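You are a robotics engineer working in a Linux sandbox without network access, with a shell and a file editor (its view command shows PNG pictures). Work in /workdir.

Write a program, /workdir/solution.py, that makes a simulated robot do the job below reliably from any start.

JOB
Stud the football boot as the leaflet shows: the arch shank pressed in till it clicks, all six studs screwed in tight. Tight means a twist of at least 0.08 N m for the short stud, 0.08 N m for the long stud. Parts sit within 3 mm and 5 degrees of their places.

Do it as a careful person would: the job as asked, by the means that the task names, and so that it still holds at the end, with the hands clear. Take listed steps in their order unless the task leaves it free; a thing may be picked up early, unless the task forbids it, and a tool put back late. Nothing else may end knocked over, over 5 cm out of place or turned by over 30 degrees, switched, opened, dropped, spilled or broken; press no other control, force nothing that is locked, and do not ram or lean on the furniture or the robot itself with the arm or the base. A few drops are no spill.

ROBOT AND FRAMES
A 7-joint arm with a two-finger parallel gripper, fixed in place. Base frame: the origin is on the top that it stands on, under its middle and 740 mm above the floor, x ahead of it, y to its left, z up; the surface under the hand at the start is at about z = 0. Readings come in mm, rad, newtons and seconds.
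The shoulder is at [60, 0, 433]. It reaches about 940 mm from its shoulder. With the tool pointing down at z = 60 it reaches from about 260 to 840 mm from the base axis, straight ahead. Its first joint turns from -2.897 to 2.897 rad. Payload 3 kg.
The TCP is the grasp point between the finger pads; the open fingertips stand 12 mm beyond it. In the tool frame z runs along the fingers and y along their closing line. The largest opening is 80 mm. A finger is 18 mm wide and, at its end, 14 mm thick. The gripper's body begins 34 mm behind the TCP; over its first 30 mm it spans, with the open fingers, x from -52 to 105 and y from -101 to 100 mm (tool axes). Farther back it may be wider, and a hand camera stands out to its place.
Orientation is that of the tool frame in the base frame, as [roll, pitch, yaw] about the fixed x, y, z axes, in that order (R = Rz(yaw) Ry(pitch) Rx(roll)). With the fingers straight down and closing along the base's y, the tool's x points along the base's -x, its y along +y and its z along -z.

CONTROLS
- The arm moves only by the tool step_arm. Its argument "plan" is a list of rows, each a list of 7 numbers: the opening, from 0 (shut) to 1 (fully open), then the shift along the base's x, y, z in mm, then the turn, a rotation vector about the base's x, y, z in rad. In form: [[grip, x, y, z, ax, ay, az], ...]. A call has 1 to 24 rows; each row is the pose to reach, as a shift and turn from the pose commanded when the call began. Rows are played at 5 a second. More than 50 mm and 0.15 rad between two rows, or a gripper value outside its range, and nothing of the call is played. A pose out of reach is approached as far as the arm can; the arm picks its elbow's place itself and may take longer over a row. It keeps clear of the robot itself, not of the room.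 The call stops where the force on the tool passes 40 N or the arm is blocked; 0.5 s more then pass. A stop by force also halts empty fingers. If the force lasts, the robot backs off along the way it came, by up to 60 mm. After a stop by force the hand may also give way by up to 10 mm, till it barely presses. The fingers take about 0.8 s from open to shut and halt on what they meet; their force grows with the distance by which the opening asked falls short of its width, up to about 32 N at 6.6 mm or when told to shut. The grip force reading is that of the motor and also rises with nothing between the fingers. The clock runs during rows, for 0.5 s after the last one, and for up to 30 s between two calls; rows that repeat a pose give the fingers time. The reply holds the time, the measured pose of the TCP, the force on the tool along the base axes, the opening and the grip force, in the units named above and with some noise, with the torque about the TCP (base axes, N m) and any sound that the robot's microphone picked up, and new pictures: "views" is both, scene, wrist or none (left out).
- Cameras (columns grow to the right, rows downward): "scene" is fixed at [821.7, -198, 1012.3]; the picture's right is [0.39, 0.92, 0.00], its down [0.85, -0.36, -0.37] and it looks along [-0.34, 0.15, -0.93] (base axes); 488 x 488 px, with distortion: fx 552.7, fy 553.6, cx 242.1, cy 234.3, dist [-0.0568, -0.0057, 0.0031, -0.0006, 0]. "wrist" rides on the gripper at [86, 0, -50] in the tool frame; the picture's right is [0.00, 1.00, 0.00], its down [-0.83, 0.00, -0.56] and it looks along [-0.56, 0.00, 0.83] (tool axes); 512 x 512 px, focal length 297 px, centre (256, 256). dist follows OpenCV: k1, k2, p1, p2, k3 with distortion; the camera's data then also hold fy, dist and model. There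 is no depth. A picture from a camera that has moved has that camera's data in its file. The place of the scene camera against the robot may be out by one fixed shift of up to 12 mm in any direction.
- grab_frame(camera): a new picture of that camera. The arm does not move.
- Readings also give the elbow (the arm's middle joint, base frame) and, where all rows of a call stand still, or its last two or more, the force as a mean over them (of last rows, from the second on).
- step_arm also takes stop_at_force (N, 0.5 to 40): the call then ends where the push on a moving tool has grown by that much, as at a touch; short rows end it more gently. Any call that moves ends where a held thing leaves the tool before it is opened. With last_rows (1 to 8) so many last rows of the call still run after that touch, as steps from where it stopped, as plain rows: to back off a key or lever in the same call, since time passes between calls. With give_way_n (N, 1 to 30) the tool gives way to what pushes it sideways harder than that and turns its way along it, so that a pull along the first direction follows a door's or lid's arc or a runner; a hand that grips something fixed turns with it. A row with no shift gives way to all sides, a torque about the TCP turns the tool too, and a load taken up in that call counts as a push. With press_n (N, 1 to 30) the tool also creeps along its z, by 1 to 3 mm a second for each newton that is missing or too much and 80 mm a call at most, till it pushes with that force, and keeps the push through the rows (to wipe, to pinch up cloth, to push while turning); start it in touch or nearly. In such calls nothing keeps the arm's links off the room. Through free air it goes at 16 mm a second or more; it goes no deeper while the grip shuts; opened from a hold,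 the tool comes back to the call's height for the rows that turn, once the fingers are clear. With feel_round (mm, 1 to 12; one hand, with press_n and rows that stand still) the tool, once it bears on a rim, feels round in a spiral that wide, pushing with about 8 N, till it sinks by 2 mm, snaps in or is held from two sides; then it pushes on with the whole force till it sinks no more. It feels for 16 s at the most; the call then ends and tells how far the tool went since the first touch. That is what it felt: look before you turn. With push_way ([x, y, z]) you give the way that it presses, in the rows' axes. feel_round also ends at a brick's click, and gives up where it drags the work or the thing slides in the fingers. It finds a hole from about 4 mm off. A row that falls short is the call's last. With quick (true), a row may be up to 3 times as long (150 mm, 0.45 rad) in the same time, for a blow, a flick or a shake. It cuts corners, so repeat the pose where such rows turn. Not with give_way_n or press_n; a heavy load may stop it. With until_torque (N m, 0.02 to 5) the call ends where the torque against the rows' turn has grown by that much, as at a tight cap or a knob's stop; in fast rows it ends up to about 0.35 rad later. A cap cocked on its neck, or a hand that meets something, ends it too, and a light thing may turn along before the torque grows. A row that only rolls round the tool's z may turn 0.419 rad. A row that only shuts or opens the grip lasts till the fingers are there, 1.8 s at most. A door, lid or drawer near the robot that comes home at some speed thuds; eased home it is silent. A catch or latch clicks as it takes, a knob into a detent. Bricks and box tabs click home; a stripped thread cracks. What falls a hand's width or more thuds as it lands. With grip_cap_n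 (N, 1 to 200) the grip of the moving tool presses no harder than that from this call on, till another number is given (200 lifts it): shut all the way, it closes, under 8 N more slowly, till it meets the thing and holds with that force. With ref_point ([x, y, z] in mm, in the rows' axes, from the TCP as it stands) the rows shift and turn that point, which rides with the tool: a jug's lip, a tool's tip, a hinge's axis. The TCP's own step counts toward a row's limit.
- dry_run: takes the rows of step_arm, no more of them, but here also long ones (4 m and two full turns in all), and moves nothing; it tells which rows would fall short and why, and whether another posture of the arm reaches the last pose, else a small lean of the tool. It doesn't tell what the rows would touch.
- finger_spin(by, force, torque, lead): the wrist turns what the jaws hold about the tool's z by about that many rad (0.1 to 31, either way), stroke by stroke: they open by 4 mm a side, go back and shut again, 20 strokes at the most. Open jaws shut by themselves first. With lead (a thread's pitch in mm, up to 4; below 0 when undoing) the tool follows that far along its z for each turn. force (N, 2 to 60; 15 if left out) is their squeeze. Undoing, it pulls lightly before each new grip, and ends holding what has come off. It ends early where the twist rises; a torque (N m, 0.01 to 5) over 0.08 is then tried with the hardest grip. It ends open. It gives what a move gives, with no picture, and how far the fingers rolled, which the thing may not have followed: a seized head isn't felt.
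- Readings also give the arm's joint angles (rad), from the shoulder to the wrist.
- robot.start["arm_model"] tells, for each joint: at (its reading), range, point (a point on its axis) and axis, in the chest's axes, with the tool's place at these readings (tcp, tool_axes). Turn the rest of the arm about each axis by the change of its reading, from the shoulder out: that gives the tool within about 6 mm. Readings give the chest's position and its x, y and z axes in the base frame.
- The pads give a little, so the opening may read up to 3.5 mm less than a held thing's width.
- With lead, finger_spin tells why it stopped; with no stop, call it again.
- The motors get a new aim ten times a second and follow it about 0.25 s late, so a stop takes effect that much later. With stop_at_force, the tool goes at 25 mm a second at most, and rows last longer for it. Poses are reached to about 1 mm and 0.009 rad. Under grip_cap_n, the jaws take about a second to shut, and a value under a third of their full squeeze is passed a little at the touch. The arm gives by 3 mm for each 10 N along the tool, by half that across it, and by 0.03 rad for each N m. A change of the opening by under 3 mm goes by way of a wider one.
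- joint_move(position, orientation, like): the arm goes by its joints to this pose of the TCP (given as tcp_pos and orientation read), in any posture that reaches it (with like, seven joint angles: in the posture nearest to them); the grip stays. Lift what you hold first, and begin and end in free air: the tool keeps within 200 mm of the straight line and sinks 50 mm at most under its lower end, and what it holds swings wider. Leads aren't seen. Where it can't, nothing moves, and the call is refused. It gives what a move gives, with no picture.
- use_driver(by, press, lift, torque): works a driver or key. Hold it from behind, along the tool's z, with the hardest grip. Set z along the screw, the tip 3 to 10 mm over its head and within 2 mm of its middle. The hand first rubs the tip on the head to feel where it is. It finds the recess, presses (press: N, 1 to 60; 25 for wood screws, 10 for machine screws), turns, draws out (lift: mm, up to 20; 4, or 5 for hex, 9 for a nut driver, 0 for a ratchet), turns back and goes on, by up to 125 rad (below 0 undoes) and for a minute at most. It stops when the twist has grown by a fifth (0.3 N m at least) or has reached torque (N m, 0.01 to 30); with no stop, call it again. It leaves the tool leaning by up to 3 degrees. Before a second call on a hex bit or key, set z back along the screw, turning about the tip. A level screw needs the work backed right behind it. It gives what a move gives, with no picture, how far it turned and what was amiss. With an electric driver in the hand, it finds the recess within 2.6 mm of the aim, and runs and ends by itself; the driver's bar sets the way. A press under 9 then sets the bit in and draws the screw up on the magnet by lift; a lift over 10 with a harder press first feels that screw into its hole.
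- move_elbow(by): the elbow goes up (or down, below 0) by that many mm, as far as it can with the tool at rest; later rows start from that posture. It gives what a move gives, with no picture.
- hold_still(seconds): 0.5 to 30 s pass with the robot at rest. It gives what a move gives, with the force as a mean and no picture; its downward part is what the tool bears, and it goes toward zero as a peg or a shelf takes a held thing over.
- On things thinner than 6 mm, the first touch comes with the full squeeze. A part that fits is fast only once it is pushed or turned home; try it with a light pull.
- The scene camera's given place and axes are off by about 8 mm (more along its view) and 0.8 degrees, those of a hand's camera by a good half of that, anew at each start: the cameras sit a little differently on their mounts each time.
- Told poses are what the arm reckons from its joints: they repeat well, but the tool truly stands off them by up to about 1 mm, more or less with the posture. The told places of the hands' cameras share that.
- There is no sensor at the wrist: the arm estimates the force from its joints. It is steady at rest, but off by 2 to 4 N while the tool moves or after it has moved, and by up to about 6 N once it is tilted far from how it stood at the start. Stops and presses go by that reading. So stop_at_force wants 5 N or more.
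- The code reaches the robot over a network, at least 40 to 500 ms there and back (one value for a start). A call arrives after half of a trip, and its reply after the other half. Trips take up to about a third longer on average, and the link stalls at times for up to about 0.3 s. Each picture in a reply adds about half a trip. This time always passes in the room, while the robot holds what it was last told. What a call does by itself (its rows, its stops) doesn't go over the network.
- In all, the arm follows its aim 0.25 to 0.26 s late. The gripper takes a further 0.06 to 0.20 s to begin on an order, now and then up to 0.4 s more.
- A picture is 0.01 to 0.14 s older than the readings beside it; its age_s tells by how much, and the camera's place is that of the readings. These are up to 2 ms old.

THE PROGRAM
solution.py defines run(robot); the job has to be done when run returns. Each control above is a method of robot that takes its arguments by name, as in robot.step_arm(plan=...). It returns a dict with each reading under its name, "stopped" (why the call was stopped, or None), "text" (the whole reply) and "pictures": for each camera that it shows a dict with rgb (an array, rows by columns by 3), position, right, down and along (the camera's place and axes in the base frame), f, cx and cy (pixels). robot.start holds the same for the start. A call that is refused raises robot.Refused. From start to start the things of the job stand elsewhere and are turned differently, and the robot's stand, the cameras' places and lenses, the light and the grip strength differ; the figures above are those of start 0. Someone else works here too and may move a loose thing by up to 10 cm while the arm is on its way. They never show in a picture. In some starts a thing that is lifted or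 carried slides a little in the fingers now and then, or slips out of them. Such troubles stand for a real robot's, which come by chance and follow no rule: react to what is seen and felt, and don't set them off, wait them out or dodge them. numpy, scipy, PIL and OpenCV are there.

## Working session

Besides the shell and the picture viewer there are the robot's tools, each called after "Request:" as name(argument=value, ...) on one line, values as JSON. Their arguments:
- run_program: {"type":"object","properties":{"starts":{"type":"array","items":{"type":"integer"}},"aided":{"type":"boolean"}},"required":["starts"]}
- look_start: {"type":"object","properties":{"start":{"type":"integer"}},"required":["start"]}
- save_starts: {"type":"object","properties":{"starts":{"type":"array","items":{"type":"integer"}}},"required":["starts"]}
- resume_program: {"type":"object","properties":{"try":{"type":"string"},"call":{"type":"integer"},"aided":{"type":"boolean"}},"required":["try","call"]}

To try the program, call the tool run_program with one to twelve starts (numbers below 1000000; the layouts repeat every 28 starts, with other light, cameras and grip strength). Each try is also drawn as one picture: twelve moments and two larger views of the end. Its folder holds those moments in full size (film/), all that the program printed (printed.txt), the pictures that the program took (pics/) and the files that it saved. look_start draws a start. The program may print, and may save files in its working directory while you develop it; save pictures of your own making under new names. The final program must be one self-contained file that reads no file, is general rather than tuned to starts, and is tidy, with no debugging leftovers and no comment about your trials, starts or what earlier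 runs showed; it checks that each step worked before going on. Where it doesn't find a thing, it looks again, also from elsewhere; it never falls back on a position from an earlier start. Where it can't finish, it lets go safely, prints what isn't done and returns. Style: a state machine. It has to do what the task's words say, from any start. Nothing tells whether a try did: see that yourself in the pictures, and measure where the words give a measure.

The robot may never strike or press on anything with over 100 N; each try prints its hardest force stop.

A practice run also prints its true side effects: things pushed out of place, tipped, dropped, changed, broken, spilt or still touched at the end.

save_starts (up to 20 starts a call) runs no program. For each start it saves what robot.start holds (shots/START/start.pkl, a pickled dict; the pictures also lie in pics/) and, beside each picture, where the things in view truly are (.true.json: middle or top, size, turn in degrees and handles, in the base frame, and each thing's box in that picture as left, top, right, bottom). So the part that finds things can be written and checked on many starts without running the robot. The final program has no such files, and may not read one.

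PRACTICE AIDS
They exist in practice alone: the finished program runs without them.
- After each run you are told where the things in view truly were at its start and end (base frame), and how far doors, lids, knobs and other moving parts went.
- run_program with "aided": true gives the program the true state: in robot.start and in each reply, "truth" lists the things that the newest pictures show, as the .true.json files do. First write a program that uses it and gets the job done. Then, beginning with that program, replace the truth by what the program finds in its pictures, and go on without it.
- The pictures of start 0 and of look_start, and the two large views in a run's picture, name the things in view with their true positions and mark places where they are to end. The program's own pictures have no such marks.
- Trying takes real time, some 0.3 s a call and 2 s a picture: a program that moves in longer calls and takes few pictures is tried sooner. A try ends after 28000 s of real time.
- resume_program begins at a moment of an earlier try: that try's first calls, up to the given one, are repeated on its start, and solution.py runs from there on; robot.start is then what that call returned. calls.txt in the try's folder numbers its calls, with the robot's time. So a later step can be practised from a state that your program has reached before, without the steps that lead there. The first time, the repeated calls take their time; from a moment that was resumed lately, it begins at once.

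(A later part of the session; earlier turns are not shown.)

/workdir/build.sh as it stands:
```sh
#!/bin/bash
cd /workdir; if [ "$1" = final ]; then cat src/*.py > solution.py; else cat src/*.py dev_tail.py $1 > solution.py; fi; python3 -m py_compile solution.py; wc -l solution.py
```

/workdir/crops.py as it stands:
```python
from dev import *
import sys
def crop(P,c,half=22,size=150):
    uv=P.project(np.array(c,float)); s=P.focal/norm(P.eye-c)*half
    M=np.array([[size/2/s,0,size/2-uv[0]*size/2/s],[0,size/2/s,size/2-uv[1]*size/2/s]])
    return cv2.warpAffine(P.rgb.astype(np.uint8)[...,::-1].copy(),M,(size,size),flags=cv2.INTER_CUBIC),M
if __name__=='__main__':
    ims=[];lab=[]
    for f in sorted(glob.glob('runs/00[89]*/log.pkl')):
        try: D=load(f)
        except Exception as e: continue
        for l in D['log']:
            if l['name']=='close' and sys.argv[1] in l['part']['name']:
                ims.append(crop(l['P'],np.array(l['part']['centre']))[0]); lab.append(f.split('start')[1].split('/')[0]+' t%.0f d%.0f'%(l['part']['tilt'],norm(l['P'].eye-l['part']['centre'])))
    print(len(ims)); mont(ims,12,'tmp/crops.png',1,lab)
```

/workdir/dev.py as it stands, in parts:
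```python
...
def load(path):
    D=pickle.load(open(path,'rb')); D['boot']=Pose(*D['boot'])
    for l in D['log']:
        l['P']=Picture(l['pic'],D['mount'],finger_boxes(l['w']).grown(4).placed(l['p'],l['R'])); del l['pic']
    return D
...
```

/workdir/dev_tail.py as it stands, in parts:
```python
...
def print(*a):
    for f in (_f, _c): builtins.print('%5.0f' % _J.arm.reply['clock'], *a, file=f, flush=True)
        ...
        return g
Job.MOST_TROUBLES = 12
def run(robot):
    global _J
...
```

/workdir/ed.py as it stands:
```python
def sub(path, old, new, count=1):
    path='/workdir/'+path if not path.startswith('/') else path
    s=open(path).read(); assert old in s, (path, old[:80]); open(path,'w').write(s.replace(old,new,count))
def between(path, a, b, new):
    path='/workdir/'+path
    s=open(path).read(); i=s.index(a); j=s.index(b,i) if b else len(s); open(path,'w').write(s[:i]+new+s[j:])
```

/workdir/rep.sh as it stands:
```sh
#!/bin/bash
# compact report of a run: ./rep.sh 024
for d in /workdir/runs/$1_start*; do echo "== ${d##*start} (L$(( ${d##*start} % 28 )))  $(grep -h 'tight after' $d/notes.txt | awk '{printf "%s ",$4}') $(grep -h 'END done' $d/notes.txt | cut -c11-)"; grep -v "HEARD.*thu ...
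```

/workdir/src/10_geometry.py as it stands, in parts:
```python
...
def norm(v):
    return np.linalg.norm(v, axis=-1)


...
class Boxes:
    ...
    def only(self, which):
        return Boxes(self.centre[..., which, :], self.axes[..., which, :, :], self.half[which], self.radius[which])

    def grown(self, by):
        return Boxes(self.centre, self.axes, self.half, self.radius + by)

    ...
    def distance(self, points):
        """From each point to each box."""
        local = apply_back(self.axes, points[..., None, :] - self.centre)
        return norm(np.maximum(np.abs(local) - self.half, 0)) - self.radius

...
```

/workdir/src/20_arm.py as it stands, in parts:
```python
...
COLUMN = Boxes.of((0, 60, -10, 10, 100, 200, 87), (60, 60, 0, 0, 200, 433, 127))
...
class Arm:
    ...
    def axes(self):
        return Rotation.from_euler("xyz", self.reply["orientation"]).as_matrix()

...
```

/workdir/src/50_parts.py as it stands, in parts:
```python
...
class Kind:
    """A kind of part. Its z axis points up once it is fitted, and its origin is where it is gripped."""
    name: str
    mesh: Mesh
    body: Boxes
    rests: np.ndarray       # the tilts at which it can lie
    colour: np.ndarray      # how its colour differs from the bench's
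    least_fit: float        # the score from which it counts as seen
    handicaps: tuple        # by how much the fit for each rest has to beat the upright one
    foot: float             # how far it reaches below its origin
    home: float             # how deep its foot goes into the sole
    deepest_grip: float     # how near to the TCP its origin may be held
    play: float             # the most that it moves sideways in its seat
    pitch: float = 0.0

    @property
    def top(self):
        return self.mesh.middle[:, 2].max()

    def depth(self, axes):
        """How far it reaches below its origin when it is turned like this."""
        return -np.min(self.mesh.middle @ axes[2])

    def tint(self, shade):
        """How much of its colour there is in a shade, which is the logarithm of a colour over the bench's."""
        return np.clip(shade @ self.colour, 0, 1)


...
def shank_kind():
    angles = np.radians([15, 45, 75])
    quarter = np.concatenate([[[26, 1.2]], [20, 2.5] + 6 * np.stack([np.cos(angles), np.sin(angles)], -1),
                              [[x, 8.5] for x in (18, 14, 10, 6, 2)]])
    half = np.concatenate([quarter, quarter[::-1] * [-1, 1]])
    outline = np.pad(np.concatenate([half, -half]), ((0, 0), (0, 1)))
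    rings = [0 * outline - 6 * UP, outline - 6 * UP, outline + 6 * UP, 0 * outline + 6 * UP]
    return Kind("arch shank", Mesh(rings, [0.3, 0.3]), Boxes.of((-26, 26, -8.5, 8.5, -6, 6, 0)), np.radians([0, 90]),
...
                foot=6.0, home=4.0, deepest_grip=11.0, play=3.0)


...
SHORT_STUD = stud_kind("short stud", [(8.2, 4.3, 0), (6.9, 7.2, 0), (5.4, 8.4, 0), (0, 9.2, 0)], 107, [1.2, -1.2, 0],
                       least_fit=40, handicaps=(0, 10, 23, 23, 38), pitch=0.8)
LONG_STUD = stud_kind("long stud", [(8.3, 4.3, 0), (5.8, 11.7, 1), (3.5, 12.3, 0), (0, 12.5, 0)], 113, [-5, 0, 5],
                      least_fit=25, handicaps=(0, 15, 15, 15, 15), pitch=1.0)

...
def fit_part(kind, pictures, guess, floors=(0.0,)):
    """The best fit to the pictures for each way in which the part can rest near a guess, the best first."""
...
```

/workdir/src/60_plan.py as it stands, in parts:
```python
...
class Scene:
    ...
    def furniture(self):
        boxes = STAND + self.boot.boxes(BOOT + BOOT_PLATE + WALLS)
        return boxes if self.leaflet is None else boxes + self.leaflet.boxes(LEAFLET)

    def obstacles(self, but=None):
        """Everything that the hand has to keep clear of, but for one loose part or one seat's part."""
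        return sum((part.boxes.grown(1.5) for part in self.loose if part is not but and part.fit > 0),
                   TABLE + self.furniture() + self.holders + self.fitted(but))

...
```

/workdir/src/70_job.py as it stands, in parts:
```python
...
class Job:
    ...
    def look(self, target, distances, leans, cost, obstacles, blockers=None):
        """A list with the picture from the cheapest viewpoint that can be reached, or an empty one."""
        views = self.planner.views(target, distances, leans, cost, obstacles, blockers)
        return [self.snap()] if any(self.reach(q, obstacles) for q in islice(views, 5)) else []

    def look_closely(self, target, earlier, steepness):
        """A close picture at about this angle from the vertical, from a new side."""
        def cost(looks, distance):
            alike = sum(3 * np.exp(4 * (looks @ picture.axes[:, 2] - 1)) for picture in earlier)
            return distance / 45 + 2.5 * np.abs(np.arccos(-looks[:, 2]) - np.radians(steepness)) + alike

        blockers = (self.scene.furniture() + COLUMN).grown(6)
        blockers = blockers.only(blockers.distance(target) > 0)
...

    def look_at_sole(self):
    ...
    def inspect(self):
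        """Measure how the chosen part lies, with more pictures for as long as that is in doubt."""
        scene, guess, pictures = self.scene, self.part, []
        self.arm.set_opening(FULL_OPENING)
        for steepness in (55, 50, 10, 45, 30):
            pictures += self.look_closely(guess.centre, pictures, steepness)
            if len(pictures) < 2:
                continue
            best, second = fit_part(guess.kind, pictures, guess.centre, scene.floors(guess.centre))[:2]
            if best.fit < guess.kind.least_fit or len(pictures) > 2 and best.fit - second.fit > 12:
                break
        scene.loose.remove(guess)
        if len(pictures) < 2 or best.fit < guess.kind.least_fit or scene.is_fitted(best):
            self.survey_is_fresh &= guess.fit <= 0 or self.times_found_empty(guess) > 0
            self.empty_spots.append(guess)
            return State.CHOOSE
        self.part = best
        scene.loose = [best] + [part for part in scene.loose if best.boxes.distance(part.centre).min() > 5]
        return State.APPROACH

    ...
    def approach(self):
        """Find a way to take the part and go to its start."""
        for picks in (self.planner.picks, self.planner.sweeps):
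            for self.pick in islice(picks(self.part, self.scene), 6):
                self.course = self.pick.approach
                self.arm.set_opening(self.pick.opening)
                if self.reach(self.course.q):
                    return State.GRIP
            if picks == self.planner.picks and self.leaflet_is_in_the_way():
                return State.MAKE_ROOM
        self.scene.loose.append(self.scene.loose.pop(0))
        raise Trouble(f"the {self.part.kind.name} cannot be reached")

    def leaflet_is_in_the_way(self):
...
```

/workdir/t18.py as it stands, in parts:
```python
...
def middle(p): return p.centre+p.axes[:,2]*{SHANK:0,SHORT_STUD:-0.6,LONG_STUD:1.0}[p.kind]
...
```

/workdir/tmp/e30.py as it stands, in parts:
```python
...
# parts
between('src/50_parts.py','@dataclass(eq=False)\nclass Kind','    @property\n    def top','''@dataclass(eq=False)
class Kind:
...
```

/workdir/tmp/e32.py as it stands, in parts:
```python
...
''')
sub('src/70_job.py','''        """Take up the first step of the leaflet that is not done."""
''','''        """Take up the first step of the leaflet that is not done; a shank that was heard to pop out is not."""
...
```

Request:
run_program(starts=[1020,175,168,155,1021,1022,1023,1024,1025,1026], aided=true)

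```text
start 1020: the program ran to its end; ended at 342 s after 225 calls; force stops 0; side effects: none; picture: runs/027_start1020/film.png
truly, at the start (base frame, mm): arch shank middle [269.0, 309.0, 6.0], turned 107.0 degrees; short stud middle [516.0, 46.0, 10.0], turned 179.0 degrees; short stud middle [577.0, 358.0, 10.0], turned -81.0 degrees; short stud middle [535.0, 194.0, 10.0], turned -80.0 degrees; short stud middle [811.0, 221.0, 10.0], turned -88.0 degrees; long stud middle [321.0, 130.0, 11.0], turned 133.0 degrees; long stud middle [384.0, 347.0, 11.0], turned -146.0 degrees; short oak holder middle [140.0, 275.0, 7.0], turned 0.0 degrees; leaflet middle [383.0, 518.0, 133.0], turned 3.0 degrees
truly, at the end (base frame, mm): arch shank middle [269.0, 309.0, 6.0], turned 107.0 degrees; short stud middle [510.0, 16.0, 8.0], turned 176.0 degrees; short stud middle [510.0, 95.0, 8.0], turned -36.0 degrees; short stud middle [591.0, 54.0, 8.0], turned -38.0 degrees; short stud middle [811.0, 221.0, 10.0], turned -88.0 degrees; long stud middle [384.0, 347.0, 11.0], turned -146.0 degrees; long oak holder middle [660.0, 235.0, 7.0], turned 0.0 degrees; short oak holder middle [140.0, 275.0, 7.0], turned 0.0 degrees

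start 175: the program ran to its end; ended at 376 s after 246 calls; force stops 0; side effects: none; picture: runs/027_start175/film.png
truly, at the start (base frame, mm): arch shank middle [485.0, -10.0, 6.0], turned 75.0 degrees; short stud middle [334.0, 134.0, 10.0], turned -43.0 degrees; short stud middle [767.0, 258.0, 10.0], turned 119.0 degrees; short stud middle [693.0, 215.0, 10.0], turned -155.0 degrees; short stud middle [693.0, -1.0, 10.0], turned -173.0 degrees; long stud middle [539.0, 203.0, 11.0], turned -125.0 degrees; long stud middle [625.0, 187.0, 11.0], turned 23.0 degrees; leaflet middle [403.0, 347.0, 133.0], turned -1.0 degrees; short oak holder middle [240.0, 175.0, 7.0], turned 0.0 degrees
truly, at the end (base frame, mm): arch shank middle [485.0, -10.0, 6.0], turned 75.0 degrees; short stud middle [531.0, -125.0, 8.0], turned -80.0 degrees; short stud middle [767.0, 258.0, 10.0], turned 119.0 degrees; short stud middle [409.0, -126.0, 8.0], turned 130.0 degrees; short stud middle [571.0, -44.0, 8.0], turned 175.0 degrees; long stud middle [625.0, 187.0, 11.0], turned 23.0 degrees; short oak holder middle [240.0, 175.0, 7.0], turned 0.0 degrees; long oak holder middle [760.0, 135.0, 7.0], turned 0.0 degrees

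start 168: the program ran to its end; ended at 264 s after 162 calls; force stops 0; side effects: boot front0 is still touched; picture: runs/027_start168/film.png
truly, at the start (base frame, mm): arch shank middle [313.0, -53.0, 6.0], turned -146.0 degrees; short stud middle [848.0, 127.0, 10.0], turned 32.0 degrees; short stud middle [673.0, 142.0, 10.0], turned -156.0 degrees; short stud middle [862.0, 75.0, 10.0], turned 132.0 degrees; short stud middle [549.0, 126.0, 10.0], turned 105.0 degrees; long stud middle [270.0, -129.0, 11.0], turned -33.0 degrees; long stud middle [368.0, 165.0, 11.0], turned 110.0 degrees; short oak holder middle [240.0, 75.0, 7.0], turned 0.0 degrees; leaflet middle [416.0, 319.0, 133.0], turned 3.0 degrees
truly, at the end (base frame, mm): arch shank middle [313.0, -53.0, 6.0], turned -146.0 degrees; short stud middle [849.0, 128.0, 87.0], turned 32.0 degrees; short stud middle [491.0, -184.0, 8.0], turned 130.0 degrees; short stud middle [862.0, 75.0, 10.0], turned 132.0 degrees; long stud middle [270.0, -129.0, 11.0], turned -33.0 degrees; long stud middle [368.0, 165.0, 11.0], turned 110.0 degrees; long oak holder middle [760.0, 35.0, 7.0], turned 0.0 degrees

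start 155: the program ran to its end; ended at 319 s after 198 calls; force stops 0; side effects: none; picture: runs/027_start155/film.png
truly, at the start (base frame, mm): arch shank middle [532.0, 119.0, 6.0], turned 173.0 degrees; short stud middle [328.0, 177.0, 10.0], turned -127.0 degrees; short stud middle [192.0, -18.0, 10.0], turned 90.0 degrees; short stud middle [179.0, -292.0, 10.0], turned -173.0 degrees; long stud middle [457.0, -41.0, 11.0], turned -73.0 degrees; long stud middle [416.0, 203.0, 11.0], turned -102.0 degrees; leaflet middle [557.0, -159.0, 133.0], turned -131.0 degrees; long oak holder middle [194.0, -138.0, 7.0], turned -135.0 degrees
truly, at the end (base frame, mm): arch shank middle [532.0, 119.0, 6.0], turned 173.0 degrees; short stud middle [371.0, 352.0, 8.0], turned -116.0 degrees; short stud middle [192.0, -18.0, 10.0], turned 90.0 degrees; short stud middle [457.0, 323.0, 8.0], turned -142.0 degrees; long stud middle [457.0, -41.0, 11.0], turned -73.0 degrees; long stud middle [416.0, 203.0, 11.0], turned -102.0 degrees; long oak holder middle [194.0, -138.0, 7.0], turned -135.0 degrees; leaflet middle [557.0, -159.0, 133.0], turned -131.0 degrees

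start 1021: the program ran to its end; ended at 371 s after 222 calls; force stops 0; side effects: none; picture: runs/027_start1021/film.png
truly, at the start (base frame, mm): arch shank middle [282.0, 277.0, 6.0], turned 83.0 degrees; short stud middle [707.0, 295.0, 10.0], turned -159.0 degrees; short stud middle [423.0, 127.0, 10.0], turned -38.0 degrees; short stud middle [632.0, 296.0, 10.0], turned 15.0 degrees; short stud middle [827.0, 246.0, 10.0], turned -95.0 degrees; long stud middle [346.0, 89.0, 9.0], turned 29.0 degrees; long stud middle [270.0, 11.0, 11.0], turned 80.0 degrees
truly, at the end (base frame, mm): arch shank middle [282.0, 277.0, 6.0], turned 83.0 degrees; short stud middle [520.0, 47.0, 8.0], turned -168.0 degrees; short stud middle [520.0, -35.0, 8.0], turned -62.0 degrees; short stud middle [600.0, 6.0, 8.0], turned 27.0 degrees; long stud middle [346.0, 89.0, 9.0], turned 29.0 degrees; long stud middle [270.0, 11.0, 11.0], turned 80.0 degrees; long oak holder middle [710.0, 185.0, 7.0], turned 0.0 degrees; short oak holder middle [190.0, 225.0, 7.0], turned 0.0 degrees; leaflet middle [494.0, 466.0, 133.0], turned 0.0 degrees

start 1022: the program ran to its end; ended at 290 s after 155 calls; force stops 0; side effects: boot front0 is still touched; picture: runs/027_start1022/film.png
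truly, at the start (base frame, mm): arch shank middle [284.0, 102.0, 6.0], turned -49.0 degrees; short stud middle [759.0, 177.0, 10.0], turned -78.0 degrees; short stud middle [455.0, 78.0, 10.0], turned 100.0 degrees; short stud middle [622.0, 143.0, 10.0], turned 29.0 degrees; short stud middle [796.0, 378.0, 10.0], turned -70.0 degrees; long stud middle [344.0, 140.0, 9.0], turned 52.0 degrees; long stud middle [458.0, 156.0, 11.0], turned -77.0 degrees; leaflet middle [429.0, 467.0, 133.0], turned -16.0 degrees; short oak holder middle [140.0, 275.0, 7.0], turned 0.0 degrees
truly, at the end (base frame, mm): short stud middle [759.0, 177.0, 88.0], turned -79.0 degrees; short stud middle [796.0, 378.0, 10.0], turned -70.0 degrees; long stud middle [458.0, 156.0, 11.0], turned -77.0 degrees; long oak holder middle [660.0, 235.0, 7.0], turned 0.0 degrees; leaflet middle [429.0, 467.0, 133.0], turned -16.0 degrees

start 1023: the program ran to its end; ended at 396 s after 248 calls; force stops 0; side effects: none; picture: runs/027_start1023/film.png
truly, at the start (base frame, mm): arch shank middle [532.0, 119.0, 6.0], turned 173.0 degrees; short stud middle [328.0, 177.0, 10.0], turned -127.0 degrees; short stud middle [192.0, -18.0, 10.0], turned 90.0 degrees; short stud middle [179.0, -292.0, 10.0], turned -173.0 degrees; long stud middle [457.0, -41.0, 11.0], turned -73.0 degrees; long stud middle [416.0, 203.0, 11.0], turned -102.0 degrees; short oak holder middle [590.0, 202.0, 7.0], turned -135.0 degrees
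truly, at the end (base frame, mm): arch shank middle [532.0, 119.0, 6.0], turned 173.0 degrees; short stud middle [372.0, 351.0, 8.0], turned -116.0 degrees; short stud middle [456.0, 435.0, 8.0], turned 74.0 degrees; short stud middle [456.0, 321.0, 8.0], turned -126.0 degrees; long stud middle [416.0, 203.0, 11.0], turned -102.0 degrees

start 1024: the program ran to its end; ended at 305 s after 173 calls; force stops 0; side effects: none; picture: runs/027_start1024/film.png
truly, at the start (base frame, mm): arch shank middle [31.0, 394.0, 6.0], turned 132.0 degrees; short stud middle [296.0, 419.0, 10.0], turned 165.0 degrees; short stud middle [292.0, 550.0, 10.0], turned -134.0 degrees; short stud middle [187.0, 558.0, 10.0], turned 41.0 degrees; short stud middle [255.0, 634.0, 9.0], turned 112.0 degrees; long stud middle [253.0, 400.0, 11.0], turned 0.0 degrees; long stud middle [243.0, 293.0, 11.0], turned 7.0 degrees; leaflet middle [43.0, 625.0, 133.0], turned 45.0 degrees; short oak holder middle [-25.0, 293.0, 7.0], turned 45.0 degrees
truly, at the end (base frame, mm): arch shank middle [31.0, 394.0, 6.0], turned 132.0 degrees; short stud middle [393.0, 343.0, 8.0], turned 98.0 degrees; short stud middle [420.0, 428.0, 8.0], turned 74.0 degrees; short stud middle [187.0, 558.0, 10.0], turned 41.0 degrees; short stud middle [255.0, 634.0, 9.0], turned 112.0 degrees; long oak holder middle [377.0, 675.0, 7.0], turned 53.0 degrees; leaflet middle [43.0, 625.0, 133.0], turned 45.0 degrees

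start 1025: the program ran to its end; ended at 335 s after 216 calls; force stops 0; side effects: none; picture: runs/027_start1025/film.png
truly, at the start (base frame, mm): arch shank middle [387.0, 279.0, 6.0], turned 127.0 degrees; short stud middle [622.0, 306.0, 10.0], turned 75.0 degrees; short stud middle [449.0, 82.0, 10.0], turned -173.0 degrees; short stud middle [697.0, 53.0, 10.0], turned -105.0 degrees; short stud middle [674.0, 250.0, 10.0], turned -162.0 degrees; long stud middle [377.0, 92.0, 11.0], turned 42.0 degrees; long stud middle [201.0, 335.0, 11.0], turned 57.0 degrees; leaflet middle [508.0, 451.0, 133.0], turned -1.0 degrees; long oak holder middle [710.0, 185.0, 7.0], turned 0.0 degrees
truly, at the end (base frame, mm): arch shank middle [387.0, 279.0, 6.0], turned 127.0 degrees; short stud middle [600.0, 4.0, 8.0], turned 43.0 degrees; short stud middle [520.0, -36.0, 8.0], turned 126.0 degrees; short stud middle [398.0, -74.0, 8.0], turned -109.0 degrees; short stud middle [674.0, 250.0, 10.0], turned -162.0 degrees; long oak holder middle [710.0, 185.0, 7.0], turned 0.0 degrees

start 1026: the program ran to its end; ended at 293 s after 196 calls; force stops 0; side effects: none; picture: runs/027_start1026/film.png
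truly, at the start (base frame, mm): arch shank middle [305.0, 115.0, 6.0], turned 119.0 degrees; short stud middle [649.0, 214.0, 10.0], turned -141.0 degrees; short stud middle [552.0, 362.0, 10.0], turned -173.0 degrees; short stud middle [729.0, 153.0, 10.0], turned -74.0 degrees; long stud middle [397.0, 340.0, 11.0], turned -75.0 degrees; long stud middle [536.0, 203.0, 11.0], turned -73.0 degrees
truly, at the end (base frame, mm): arch shank middle [305.0, 115.0, 6.0], turned 119.0 degrees; short stud middle [529.0, 65.0, 8.0], turned -132.0 degrees; short stud middle [449.0, 105.0, 8.0], turned 128.0 degrees; short stud middle [729.0, 153.0, 10.0], turned -74.0 degrees; long stud middle [397.0, 340.0, 11.0], turned -75.0 degrees; long stud middle [536.0, 203.0, 11.0], turned -73.0 degrees; short oak holder middle [240.0, 325.0, 7.0], turned 0.0 degrees; long oak holder middle [760.0, 285.0, 7.0], turned 0.0 degrees; leaflet middle [445.0, 551.0, 133.0], turned 8.0 degrees
```

```bash
cd /workdir && export OMP_NUM_THREADS=1 && grep -H "STOP\| T \|CRASH" runs/027_*/notes.txt | cut -c10-200; grep -c "no way" runs/027_*/detail.txt | xargs; cat > t32.py <<'E'
# per-picture score differences between the 42 and the upright rest, by steepness
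from t18 import *
out=[]
for f in sorted(glob.glob('runs/027_*/log.pkl'))[int(sys.argv[1])::2]:
    D=load(f); G={}
    for l in D['log']:
        if l['name']=='close': G.setdefault(tuple(l['guess'][1]),[]).append(l)
    for c,g in G.items():
        c=np.array(c); T=[t for t in g[-1]['truth'] if t['name']=='short stud']
        if not T or len(g)<6: continue
        t=min(T,key=lambda t:norm(t['centre']-c))
        if norm(t['centre']-c)>14: continue
        Ps=[l['P'] for l in g]; st=[round(np.degrees(np.arccos(-P.axes[2,2]))) for P in Ps]; res={}
        for name,ix in (('55,50,10',[3,4,5]),('72,72,10',[0,1,5]),('72,72,72',[0,1,2]),('55,72,10',[3,1,5])):
            F=sorted(fit_part(SHORT_STUD,[Ps[i] for i in ix],c),key=tilt); h=[0,38,23,23,10]
            res[name]=[p.fit+x for p,x in zip(F,h)]+[norm((middle(F[int(t['tilt']>20)])-t['centre'])[:2])]
        out.append((f[5:18],t['tilt'],st,res))
pickle.dump(out,open('tmp/w%s.pkl'%sys.argv[1],'wb'))
E
(python3 t32.py 0 & python3 t32.py 1; wait); cat > t33.py <<'E'
import pickle,numpy as np
R=pickle.load(open('tmp/w0.pkl','rb'))+pickle.load(open('tmp/w1.pkl','rb'))
print([r[2] for r in R[::6]])
for k in R[0][3]:
    up=np.array([r[3][k] for r in R if r[1]<8]); ti=np.array([r[3][k] for r in R if 35<r[1]<50])
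    print(k,len(up),len(ti),'upright',np.sort(up[:,1]-up[:,0])[::-1][:7].round(),'tipped',np.sort(ti[:,1]-ti[:,0])[:7].round(),'err',up[:,5].mean().round(2),ti[:,5].mean().round(2), '90/107 over true',(up[:,2:4].max(1)-up[:,0]).max().round(),(ti[:,2:4].max(1)-ti[:,1]).max().round())
E
python3 t33.py
```

```text
start1022/notes.txt:  288 T the arm cannot get there
start1026/notes.txt:  103 T the short stud is not where it was
start155/notes.txt:  317 T the short stud is not where it was
start168/notes.txt:  116 T the short stud is not where it was
start168/notes.txt:  262 T the arm cannot get there
runs/027_start1020/detail.txt:0 runs/027_start1021/detail.txt:0 runs/027_start1022/detail.txt:0 runs/027_start1023/detail.txt:0 runs/027_start1024/detail.txt:0 runs/027_start1025/detail.txt:0 runs/027_start1026/detail.txt:0 runs/027_start155/detail.txt:0 runs/027_start168/detail.txt:0 runs/027_start175/detail.txt:0
[[72, 72, 72, 56, 44, 16], [72, 72, 72, 56, 56, 16], [72, 72, 72, 56, 72, 2], [72, 73, 56, 56, 44, 16], [73, 72, 72, 57, 45, 17], [73, 73, 73, 57, 45, 17], [73, 72, 72, 57, 44, 17], [72, 72, 72, 56, 44, 16], [72, 73, 72, 57, 45, 17]]
55,50,10 27 23 upright [23. 18.  7.  7.  4.  4.  1.] tipped [19. 26. 27. 33. 36. 39. 39.] err 1.14 1.09 90/107 over true 2.0 -21.0
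72,72,10 27 23 upright [ 20.   3.   1.  -5.  -6.  -7. -10.] tipped [28. 35. 40. 44. 55. 57. 57.] err 1.07 1.13 90/107 over true 5.0 -8.0
72,72,72 27 23 upright [ -9. -14. -18. -20. -20. -22. -26.] tipped [27. 49. 54. 58. 59. 59. 62.] err 1.26 1.18 90/107 over true -3.0 8.0
55,72,10 27 23 upright [18.  4.  0.  0. -0. -1. -4.] tipped [29. 32. 43. 45. 49. 49. 50.] err 1.08 1.19 90/107 over true 4.0 -25.0
```

```bash
cd /workdir && export OMP_NUM_THREADS=1 && sed -i "s/for name,ix in .*/for name,ix in (('72,72,44',[0,1,4]),('72,72',[0,1]),('72,72,44,72',[0,1,2,4]),('all5',[0,1,2,4,5])):/" t32.py && (python3 t32.py 0 & python3 t32.py 1; wait); cat >> t33.py <<'E'
    print('    least',up[:,0].min().round(),ti[:,1].min().round())
E
python3 t33.py
```

```text
[[72, 72, 72, 56, 44, 16], [72, 72, 72, 56, 56, 16], [72, 72, 72, 56, 72, 2], [72, 73, 56, 56, 44, 16], [73, 72, 72, 57, 45, 17], [73, 73, 73, 57, 45, 17], [73, 72, 72, 57, 44, 17], [72, 72, 72, 56, 44, 16], [72, 73, 72, 57, 45, 17]]
72,72,44 27 23 upright [ -1.  -6. -12. -13. -14. -16. -17.] tipped [13. 24. 31. 32. 34. 40. 43.] err 1.34 1.33 90/107 over true 5.0 24.0
    least 121.0 62.0
72,72 27 23 upright [  0.  -7.  -9. -12. -12. -15. -19.] tipped [26. 27. 46. 48. 55. 56. 58.] err 1.49 1.41 90/107 over true 2.0 37.0
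    least 113.0 71.0
72,72,44,72 27 23 upright [-10. -12. -15. -17. -19. -23. -24.] tipped [29. 37. 42. 47. 52. 55. 56.] err 1.19 1.2 90/107 over true -5.0 -3.0
    least 119.0 95.0
all5 27 23 upright [ -3.  -6.  -7. -12. -13. -13. -14.] tipped [34. 37. 39. 42. 49. 54. 55.] err 1.1 1.1 90/107 over true -10.0 -10.0
    least 120.0 111.0
```

```bash
cd /workdir && export OMP_NUM_THREADS=1 && python3 - <<'E'
from ed import *
f='src/50_parts.py'
sub(f,'''    least_fit: float  ''','''    steepnesses: tuple      # the angles from the vertical, in degrees, from which its rests are told apart
    least_fit: float  ''')
sub(f,'''np.array([-0.8, -0.8, 0], np.float32), least_fit=310, handicaps=(0, 4),
                foot''','''np.array([-0.8, -0.8, 0], np.float32), steepnesses=(55, 50, 10, 45, 30), least_fit=310,
                handicaps=(0, 4), foot''')
sub(f,'least_fit=40, handicaps=(0, 10, 23, 23, 38), pitch=0.8','steepnesses=(72, 72, 45, 72, 10), least_fit=40, handicaps=(0, 10, 20, 20, 16), pitch=0.8')
sub(f,'least_fit=25, handicaps=(0, 15, 15, 15, 15), pitch=1.0','steepnesses=(55, 50, 10, 45, 30), least_fit=25, handicaps=(0, 15, 15, 15, 15), pitch=1.0')
f='src/70_job.py'
sub(f,'for steepness in (55, 50, 10, 45, 30):','for steepness in guess.kind.steepnesses:')
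sub(f,'best.fit - second.fit > 12','best.fit - second.fit > 20')
sub(f,'''        blockers = (self.scene.furniture() + COLUMN).grown(6)
        blockers = blockers.only(blockers.distance(target) > 0)
        return self.look(target, [115, 140, 170, 210, 270], [-38, -22, -10, 4, 18, 32], cost, self.scene.obstacles(), blockers)
''','''        obstacles = self.scene.obstacles()
        blockers = (obstacles + COLUMN).grown(6)
        return self.look(target, [115, 140, 170, 210, 270], [-38, -22, -10, 4, 18, 32], cost, obstacles,
                         blockers.only(blockers.distance(target) > 0))
''')
sub(f,'''        self.scene.loose.append(self.scene.loose.pop(0))
''','''        self.scene.loose.append(self.scene.loose.pop(0))
        self.troubles += 2
''')
sub('dev_tail.py','Job.MOST_TROUBLES = 12\n','')
E
./build.sh
```

```text
1754 solution.py
```

Request:
run_program(starts=[200,201,202,203,204,205,206,207,208,209,210,211])

```text
start 200: the program ran to its end; ended at 1785 s after 603 calls; force stops 0; side effects: none; picture: runs/028_start200/film.png
truly, at the start (base frame, mm): arch shank middle [285.0, -117.0, 6.0], turned -119.0 degrees; short stud middle [386.0, -211.0, 10.0], turned -123.0 degrees; short stud middle [458.0, -274.0, 10.0], turned -169.0 degrees; short stud middle [739.0, -459.0, 10.0], turned -55.0 degrees; short stud middle [638.0, -392.0, 10.0], turned 84.0 degrees; long stud middle [419.0, 25.0, 11.0], turned -169.0 degrees; long stud middle [622.0, -130.0, 11.0], turned 129.0 degrees; leaflet middle [687.0, 21.0, 133.0], turned -48.0 degrees; long oak holder middle [668.0, -336.0, 7.0], turned -45.0 degrees; short oak holder middle [329.0, 60.0, 7.0], turned -45.0 degrees
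truly, at the end (base frame, mm): arch shank middle [459.0, -125.0, 130.0], turned -45.0 degrees; short stud middle [477.0, -182.0, 131.0], turned -128.0 degrees; short stud middle [544.0, -182.0, 131.0], turned -169.0 degrees; short stud middle [515.0, -144.0, 131.0], turned -33.0 degrees; short stud middle [512.0, -213.0, 131.0], turned 94.0 degrees; long stud middle [407.0, -104.0, 133.0], turned -176.0 degrees; long stud middle [437.0, -75.0, 133.0], turned 127.0 degrees; leaflet middle [687.0, 21.0, 133.0], turned -48.0 degrees; long oak holder middle [668.0, -336.0, 7.0], turned -45.0 degrees; short oak holder middle [329.0, 60.0, 7.0], turned -45.0 degrees

start 201: the program ran to its end; ended at 2071 s after 670 calls; force stops 0; side effects: none; picture: runs/028_start201/film.png
truly, at the start (base frame, mm): arch shank middle [321.0, 371.0, 6.0], turned 158.0 degrees; short stud middle [749.0, 70.0, 10.0], turned -92.0 degrees; short stud middle [679.0, 131.0, 10.0], turned 143.0 degrees; short stud middle [511.0, 143.0, 10.0], turned -78.0 degrees; short stud middle [493.0, 91.0, 10.0], turned -115.0 degrees; long stud middle [203.0, 346.0, 11.0], turned 145.0 degrees
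truly, at the end (base frame, mm): arch shank middle [463.0, 236.0, 130.0], turned 180.0 degrees; short stud middle [516.0, 262.0, 131.0], turned -73.0 degrees; short stud middle [563.0, 256.0, 131.0], turned 160.0 degrees; short stud middle [516.0, 209.0, 131.0], turned -78.0 degrees; short stud middle [563.0, 211.0, 131.0], turned -87.0 degrees

start 202: the program ran to its end; ended at 1971 s after 638 calls; force stops 0; side effects: none; picture: runs/028_start202/film.png
truly, at the start (base frame, mm): arch shank middle [239.0, 260.0, 6.0], turned 2.0 degrees; short stud middle [226.0, 424.0, 10.0], turned -58.0 degrees; short stud middle [341.0, 505.0, 10.0], turned -60.0 degrees; short stud middle [102.0, 562.0, 10.0], turned -136.0 degrees; short stud middle [266.0, 510.0, 10.0], turned 168.0 degrees; long stud middle [60.0, 534.0, 11.0], turned -65.0 degrees; long stud middle [197.0, 372.0, 11.0], turned -31.0 degrees; long oak holder middle [371.0, 703.0, 7.0], turned 45.0 degrees
truly, at the end (base frame, mm): arch shank middle [161.0, 494.0, 130.0], turned 45.0 degrees; short stud middle [249.0, 547.0, 131.0], turned -134.0 degrees; short stud middle [217.0, 513.0, 131.0], turned -83.0 degrees; short stud middle [180.0, 550.0, 131.0], turned 164.0 degrees; short stud middle [217.0, 579.0, 131.0], turned 179.0 degrees; long stud middle [110.0, 472.0, 133.0], turned -69.0 degrees; long stud middle [140.0, 443.0, 133.0], turned -28.0 degrees; long oak holder middle [371.0, 703.0, 7.0], turned 45.0 degrees

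start 203: the program ran to its end; ended at 2158 s after 732 calls; force stops 0; side effects: none; picture: runs/028_start203/film.png
truly, at the start (base frame, mm): arch shank middle [485.0, -10.0, 6.0], turned 75.0 degrees; short stud middle [334.0, 134.0, 10.0], turned -43.0 degrees; short stud middle [767.0, 258.0, 10.0], turned 119.0 degrees; short stud middle [693.0, 215.0, 10.0], turned -155.0 degrees; short stud middle [693.0, -1.0, 10.0], turned -173.0 degrees; long stud middle [625.0, 187.0, 11.0], turned 23.0 degrees
truly, at the end (base frame, mm): arch shank middle [463.0, 136.0, 130.0], turned 0.0 degrees; short stud middle [563.0, 156.0, 131.0], turned 11.0 degrees; short stud middle [516.0, 109.0, 131.0], turned 90.0 degrees; short stud middle [563.0, 111.0, 131.0], turned -161.0 degrees; short stud middle [516.0, 162.0, 131.0], turned -139.0 degrees; long stud middle [412.0, 156.0, 133.0], turned 149.0 degrees; long stud middle [412.0, 114.0, 133.0], turned 14.0 degrees

start 204: the program ran to its end; ended at 1786 s after 606 calls; force stops 0; side effects: none; picture: runs/028_start204/film.png
truly, at the start (base frame, mm): arch shank middle [303.0, -289.0, 6.0], turned 21.0 degrees; short stud middle [480.0, -21.0, 10.0], turned 69.0 degrees; short stud middle [526.0, -245.0, 10.0], turned 138.0 degrees; short stud middle [885.0, -83.0, 10.0], turned -173.0 degrees; long stud middle [309.0, -57.0, 11.0], turned 61.0 degrees; long stud middle [408.0, -261.0, 11.0], turned 79.0 degrees
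truly, at the end (base frame, mm): arch shank middle [413.0, -114.0, 130.0], turned 180.0 degrees; short stud middle [513.0, -94.0, 131.0], turned -36.0 degrees; short stud middle [466.0, -88.0, 131.0], turned 55.0 degrees; short stud middle [513.0, -139.0, 131.0], turned 157.0 degrees; short stud middle [466.0, -141.0, 131.0], turned -28.0 degrees; long stud middle [362.0, -94.0, 133.0], turned -70.0 degrees; long stud middle [362.0, -136.0, 133.0], turned -33.0 degrees

start 205: the program ran to its end; ended at 1723 s after 601 calls; force stops 0; side effects: none; picture: runs/028_start205/film.png
truly, at the start (base frame, mm): arch shank middle [286.0, 2.0, 6.0], turned 10.0 degrees; short stud middle [553.0, -71.0, 10.0], turned 42.0 degrees; short stud middle [733.0, -304.0, 10.0], turned -65.0 degrees; short stud middle [636.0, -144.0, 10.0], turned -146.0 degrees; short stud middle [565.0, -328.0, 10.0], turned -163.0 degrees; long stud middle [363.0, -164.0, 11.0], turned 94.0 degrees; long stud middle [458.0, 147.0, 11.0], turned -178.0 degrees; short oak holder middle [329.0, 60.0, 7.0], turned -45.0 degrees; leaflet middle [759.0, -33.0, 133.0], turned -47.0 degrees
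truly, at the end (base frame, mm): arch shank middle [459.0, -125.0, 130.0], turned -45.0 degrees; short stud middle [477.0, -182.0, 131.0], turned -3.0 degrees; short stud middle [512.0, -213.0, 131.0], turned -58.0 degrees; short stud middle [544.0, -182.0, 131.0], turned -174.0 degrees; short stud middle [515.0, -144.0, 131.0], turned -167.0 degrees; long stud middle [407.0, -104.0, 133.0], turned 79.0 degrees; long stud middle [437.0, -75.0, 133.0], turned 150.0 degrees; short oak holder middle [329.0, 60.0, 7.0], turned -45.0 degrees; leaflet middle [759.0, -33.0, 133.0], turned -47.0 degrees

start 206: the program ran to its end; ended at 1886 s after 606 calls; force stops 0; side effects: none; picture: runs/028_start206/film.png
truly, at the start (base frame, mm): arch shank middle [8.0, -252.0, 6.0], turned -121.0 degrees; short stud middle [213.0, -678.0, 10.0], turned 13.0 degrees; short stud middle [30.0, -560.0, 10.0], turned -116.0 degrees; short stud middle [283.0, -672.0, 10.0], turned 63.0 degrees; short stud middle [19.0, -761.0, 10.0], turned 67.0 degrees; long stud middle [208.0, -135.0, 11.0], turned 132.0 degrees; long stud middle [191.0, -640.0, 11.0], turned -170.0 degrees; leaflet middle [369.0, -401.0, 133.0], turned -89.0 degrees; short oak holder middle [175.0, -240.0, 7.0], turned -90.0 degrees
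truly, at the end (base frame, mm): arch shank middle [136.0, -463.0, 130.0], turned -90.0 degrees; short stud middle [111.0, -563.0, 131.0], turned 18.0 degrees; short stud middle [109.0, -516.0, 131.0], turned -116.0 degrees; short stud middle [156.0, -563.0, 131.0], turned 58.0 degrees; short stud middle [162.0, -516.0, 131.0], turned 94.0 degrees; long stud middle [156.0, -412.0, 133.0], turned 9.0 degrees; long stud middle [114.0, -412.0, 133.0], turned -164.0 degrees; leaflet middle [369.0, -401.0, 133.0], turned -89.0 degrees; short oak holder middle [175.0, -240.0, 7.0], turned -90.0 degrees

start 207: the program ran to its end; ended at 1994 s after 677 calls; force stops 0; side effects: none; picture: runs/028_start207/film.png
truly, at the start (base frame, mm): short stud middle [554.0, 286.0, 17.0], turned -27.0 degrees; short stud middle [603.0, 222.0, 10.0], turned 16.0 degrees; short stud middle [480.0, 375.0, 10.0], turned 53.0 degrees; short stud middle [575.0, 380.0, 10.0], turned 169.0 degrees; long stud middle [485.0, 155.0, 11.0], turned 63.0 degrees; long stud middle [300.0, 134.0, 11.0], turned 83.0 degrees; long oak holder middle [710.0, 285.0, 7.0], turned 0.0 degrees; leaflet middle [510.0, 528.0, 133.0], turned -3.0 degrees
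truly, at the end (base frame, mm): arch shank middle [413.0, 286.0, 130.0], turned 0.0 degrees; short stud middle [466.0, 312.0, 131.0], turned -7.0 degrees; short stud middle [513.0, 261.0, 131.0], turned 31.0 degrees; short stud middle [466.0, 259.0, 131.0], turned 73.0 degrees; short stud middle [513.0, 306.0, 131.0], turned 174.0 degrees; long stud middle [362.0, 306.0, 133.0], turned 90.0 degrees; long oak holder middle [710.0, 285.0, 7.0], turned 0.0 degrees

start 208: the program ran to its end; ended at 1749 s after 604 calls; force stops 0; side effects: none; picture: runs/028_start208/film.png
truly, at the start (base frame, mm): arch shank middle [269.0, 309.0, 6.0], turned 107.0 degrees; short stud middle [516.0, 46.0, 10.0], turned 179.0 degrees; short stud middle [577.0, 358.0, 10.0], turned -81.0 degrees; short stud middle [535.0, 194.0, 10.0], turned -80.0 degrees; short stud middle [811.0, 221.0, 10.0], turned -88.0 degrees; long stud middle [321.0, 130.0, 11.0], turned 133.0 degrees; long stud middle [384.0, 347.0, 11.0], turned -146.0 degrees; short oak holder middle [140.0, 275.0, 7.0], turned 0.0 degrees; leaflet middle [383.0, 518.0, 133.0], turned 3.0 degrees
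truly, at the end (base frame, mm): arch shank middle [363.0, 236.0, 130.0], turned 0.0 degrees; short stud middle [416.0, 209.0, 131.0], turned -153.0 degrees; short stud middle [463.0, 211.0, 131.0], turned -82.0 degrees; short stud middle [463.0, 256.0, 131.0], turned -66.0 degrees; short stud middle [416.0, 262.0, 131.0], turned -63.0 degrees; long stud middle [312.0, 256.0, 133.0], turned 174.0 degrees; long stud middle [312.0, 214.0, 133.0], turned 180.0 degrees; short oak holder middle [140.0, 275.0, 7.0], turned 0.0 degrees; leaflet middle [383.0, 518.0, 133.0], turned 3.0 degrees

start 209: the program ran to its end; ended at 1915 s after 649 calls; force stops 0; side effects: none; picture: runs/028_start209/film.png
truly, at the start (base frame, mm): arch shank middle [282.0, 277.0, 6.0], turned 83.0 degrees; short stud middle [707.0, 295.0, 10.0], turned -159.0 degrees; short stud middle [423.0, 127.0, 10.0], turned -38.0 degrees; short stud middle [827.0, 246.0, 10.0], turned -95.0 degrees; long stud middle [346.0, 89.0, 9.0], turned 29.0 degrees; long stud middle [270.0, 11.0, 11.0], turned 80.0 degrees
truly, at the end (base frame, mm): arch shank middle [413.0, 186.0, 130.0], turned 0.0 degrees; short stud middle [466.0, 159.0, 131.0], turned -164.0 degrees; short stud middle [466.0, 212.0, 131.0], turned -42.0 degrees; short stud middle [513.0, 161.0, 131.0], turned 9.0 degrees; short stud middle [513.0, 206.0, 131.0], turned -76.0 degrees; long stud middle [362.0, 206.0, 133.0], turned -171.0 degrees; long stud middle [362.0, 164.0, 133.0], turned 168.0 degrees

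start 210: the program ran to its end; ended at 1859 s after 643 calls; force stops 0; side effects: none; picture: runs/028_start210/film.png
truly, at the start (base frame, mm): arch shank middle [284.0, 102.0, 6.0], turned -49.0 degrees; short stud middle [759.0, 177.0, 10.0], turned -78.0 degrees; short stud middle [455.0, 78.0, 10.0], turned 100.0 degrees; short stud middle [622.0, 143.0, 10.0], turned 29.0 degrees; short stud middle [796.0, 378.0, 10.0], turned -70.0 degrees; long stud middle [344.0, 140.0, 9.0], turned 52.0 degrees; long stud middle [458.0, 156.0, 11.0], turned -77.0 degrees; leaflet middle [429.0, 467.0, 133.0], turned -16.0 degrees; short oak holder middle [140.0, 275.0, 7.0], turned 0.0 degrees
truly, at the end (base frame, mm): arch shank middle [363.0, 236.0, 130.0], turned 1.0 degrees; short stud middle [416.0, 209.0, 131.0], turned -64.0 degrees; short stud middle [463.0, 211.0, 131.0], turned 98.0 degrees; short stud middle [463.0, 256.0, 131.0], turned 5.0 degrees; short stud middle [416.0, 262.0, 131.0], turned 42.0 degrees; long stud middle [312.0, 214.0, 133.0], turned -57.0 degrees; long stud middle [312.0, 256.0, 133.0], turned 35.0 degrees; leaflet middle [429.0, 467.0, 133.0], turned -16.0 degrees; short oak holder middle [140.0, 275.0, 7.0], turned 0.0 degrees

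start 211: the program ran to its end; ended at 2003 s after 682 calls; force stops 2, the hardest at 40 N; side effects: none; picture: runs/028_start211/film.png
truly, at the start (base frame, mm): arch shank middle [532.0, 119.0, 6.0], turned 173.0 degrees; short stud middle [328.0, 177.0, 10.0], turned -127.0 degrees; short stud middle [192.0, -18.0, 10.0], turned 90.0 degrees; short stud middle [179.0, -292.0, 10.0], turned -173.0 degrees; long stud middle [457.0, -41.0, 11.0], turned -73.0 degrees; long stud middle [416.0, 203.0, 11.0], turned -102.0 degrees; leaflet middle [557.0, -159.0, 133.0], turned -131.0 degrees; long oak holder middle [194.0, -138.0, 7.0], turned -135.0 degrees
truly, at the end (base frame, mm): arch shank middle [405.0, 71.0, 130.0], turned -135.0 degrees; short stud middle [386.0, 16.0, 131.0], turned -138.0 degrees; short stud middle [317.0, 18.0, 131.0], turned -109.0 degrees; short stud middle [349.0, 53.0, 131.0], turned 169.0 degrees; short stud middle [349.0, -13.0, 131.0], turned -7.0 degrees; long stud middle [426.0, 123.0, 133.0], turned -61.0 degrees; long stud middle [455.0, 93.0, 133.0], turned 115.0 degrees; leaflet middle [557.0, -159.0, 133.0], turned -131.0 degrees; long oak holder middle [194.0, -138.0, 7.0], turned -135.0 degrees
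```

```bash
cd /workdir && ./rep.sh 028 14 | cut -c1-190
```

```text
== 200 (L4)  37.4 37.2 38.0 37.6 38.1 41.3  done 7 troubles 0 surveys 1 calls 603 real 1111 cpu 51 mem 284
   66 ABSENT arch shank [-463.5  -46.  -116.3] t0 6 T none
== 201 (L5)  37.2 37.3 42.3 37.3 39.8 38.8  done 7 troubles 0 surveys 2 calls 669 real 1286 cpu 62 mem 344
 1594 ABSENT long stud [-243.  -124.  -115.4] t0 13 T none
 1709   laid [  40.  -220.  -116.6] t100
== 202 (L6)  37.4 37.2 38.5 37.2 37.1 37.7  done 7 troubles 0 surveys 2 calls 638 real 1240 cpu 64 mem 336
  671 ABSENT short stud [ -30.   -94.7 -116.1] t0 11 T none
 1015   laid [  40.  -220.  -117.3] t100
== 203 (L7)  39.1 37.4 37.4 38.6 37.1 37.1  done 7 troubles 0 surveys 4 calls 732 real 1358 cpu 105 mem 370
 1224 PUSH
 1320 PUSH
 1394 PUSH
== 204 (L8)  37.5 37.6 37.3 38.0 38.8 37.6  done 7 troubles 0 surveys 1 calls 606 real 1148 cpu 56 mem 284
   60 ABSENT arch shank [ 441.3  388.8 -116.8] t0 7 T none
  104 HEARD ['play', 'insert', 'run'] ['heard: pop'] pop
== 205 (L9)  38.0 38.3 37.4 40.1 37.2 37.9  done 7 troubles 0 surveys 1 calls 601 real 1097 cpu 46 mem 283
  105   FELT [-25.7   0.3  14.1]  it sank and bears again, or is held from t
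  400   FELT [72.  21.2 14.6]  it sank and bears again, or is held from t
== 206 (L10)  37.4 37.3 37.9 37.6 37.7 37.2  done 7 troubles 0 surveys 1 calls 606 real 1174 cpu 51 mem 283
== 207 (L11)  37.4 37.5 37.2 37.4 37.3 37.1  done 7 troubles 0 surveys 4 calls 677 real 1239 cpu 91 mem 340
   73 ABSENT arch shank [ 313.4  296.5 -117.1] t0 1 T none
  146 HEARD ['play', 'insert', 'run'] ['heard: pop'] pop
  678 PUSH
  697 STOP 240 ['slide', 'make_room', 'run', 'run']  row 12: F changed by as much as was asked [ 38.7 217.6  11.5] [ 0.5  0.8  0.4  2.   0.8  0.1 -1.5]
  745 PUSH
  763 STOP 274 ['slide', 'make_room', 'run', 'run']  row 15: F changed by as much as was asked [ 42.9 233.2  11.1] [ 0.4  0.8  0.5  2.   0.3  0.  -1.1]
== 208 (L12)  37.6 43.7 37.2 41.5 37.7 38.1  done 7 troubles 0 surveys 1 calls 604 real 1134 cpu 47 mem 293
== 209 (L13)  53.0 38.0 42.0 38.0 37.7 37.7  done 7 troubles 1 surveys 1 calls 649 real 1223 cpu 57 mem 284
  157 GRIP: the short stud is not where it was
 1264   laid [  80.  -260.  -118.1] t90
== 210 (L14)  37.3 38.6 37.2 37.4 37.7 37.3  done 7 troubles 0 surveys 1 calls 643 real 1172 cpu 65 mem 283
  691   laid [ 160.  -220.  -116.6] t100
 1532   laid [ 120.  -220.  -117.1] t90
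== 211 (L15)  37.3 37.4 37.4 37.3 37.1 37.1  done 7 troubles 2 surveys 1 calls 666 real 1253 cpu 63 mem 279
  188 STOP 107 ['slide', 'touch', 'insert', 'run']  row 11: F passed its limit at 40 N  [25.  25.6 16.2] [ 1.3  0.4 -0.9  2.8  0.8  0.3  1.7]
  194 STOP 110 ['play', 'insert', 'run', 'run']  row 1: F passed its limit at 40 N  [25.4 24.7 16.9] [ 1.3  0.4 -0.9  2.8  0.8  0.3  1.7]
  200   FELT [25.  25.5 14.9]  it sank and bears again, or is held from t
  750 INSERT: the arm cannot get there
  764 LAY_DOWN: the arm cannot get there
  787   laid [-200.  -180.  -116.3] t0
```

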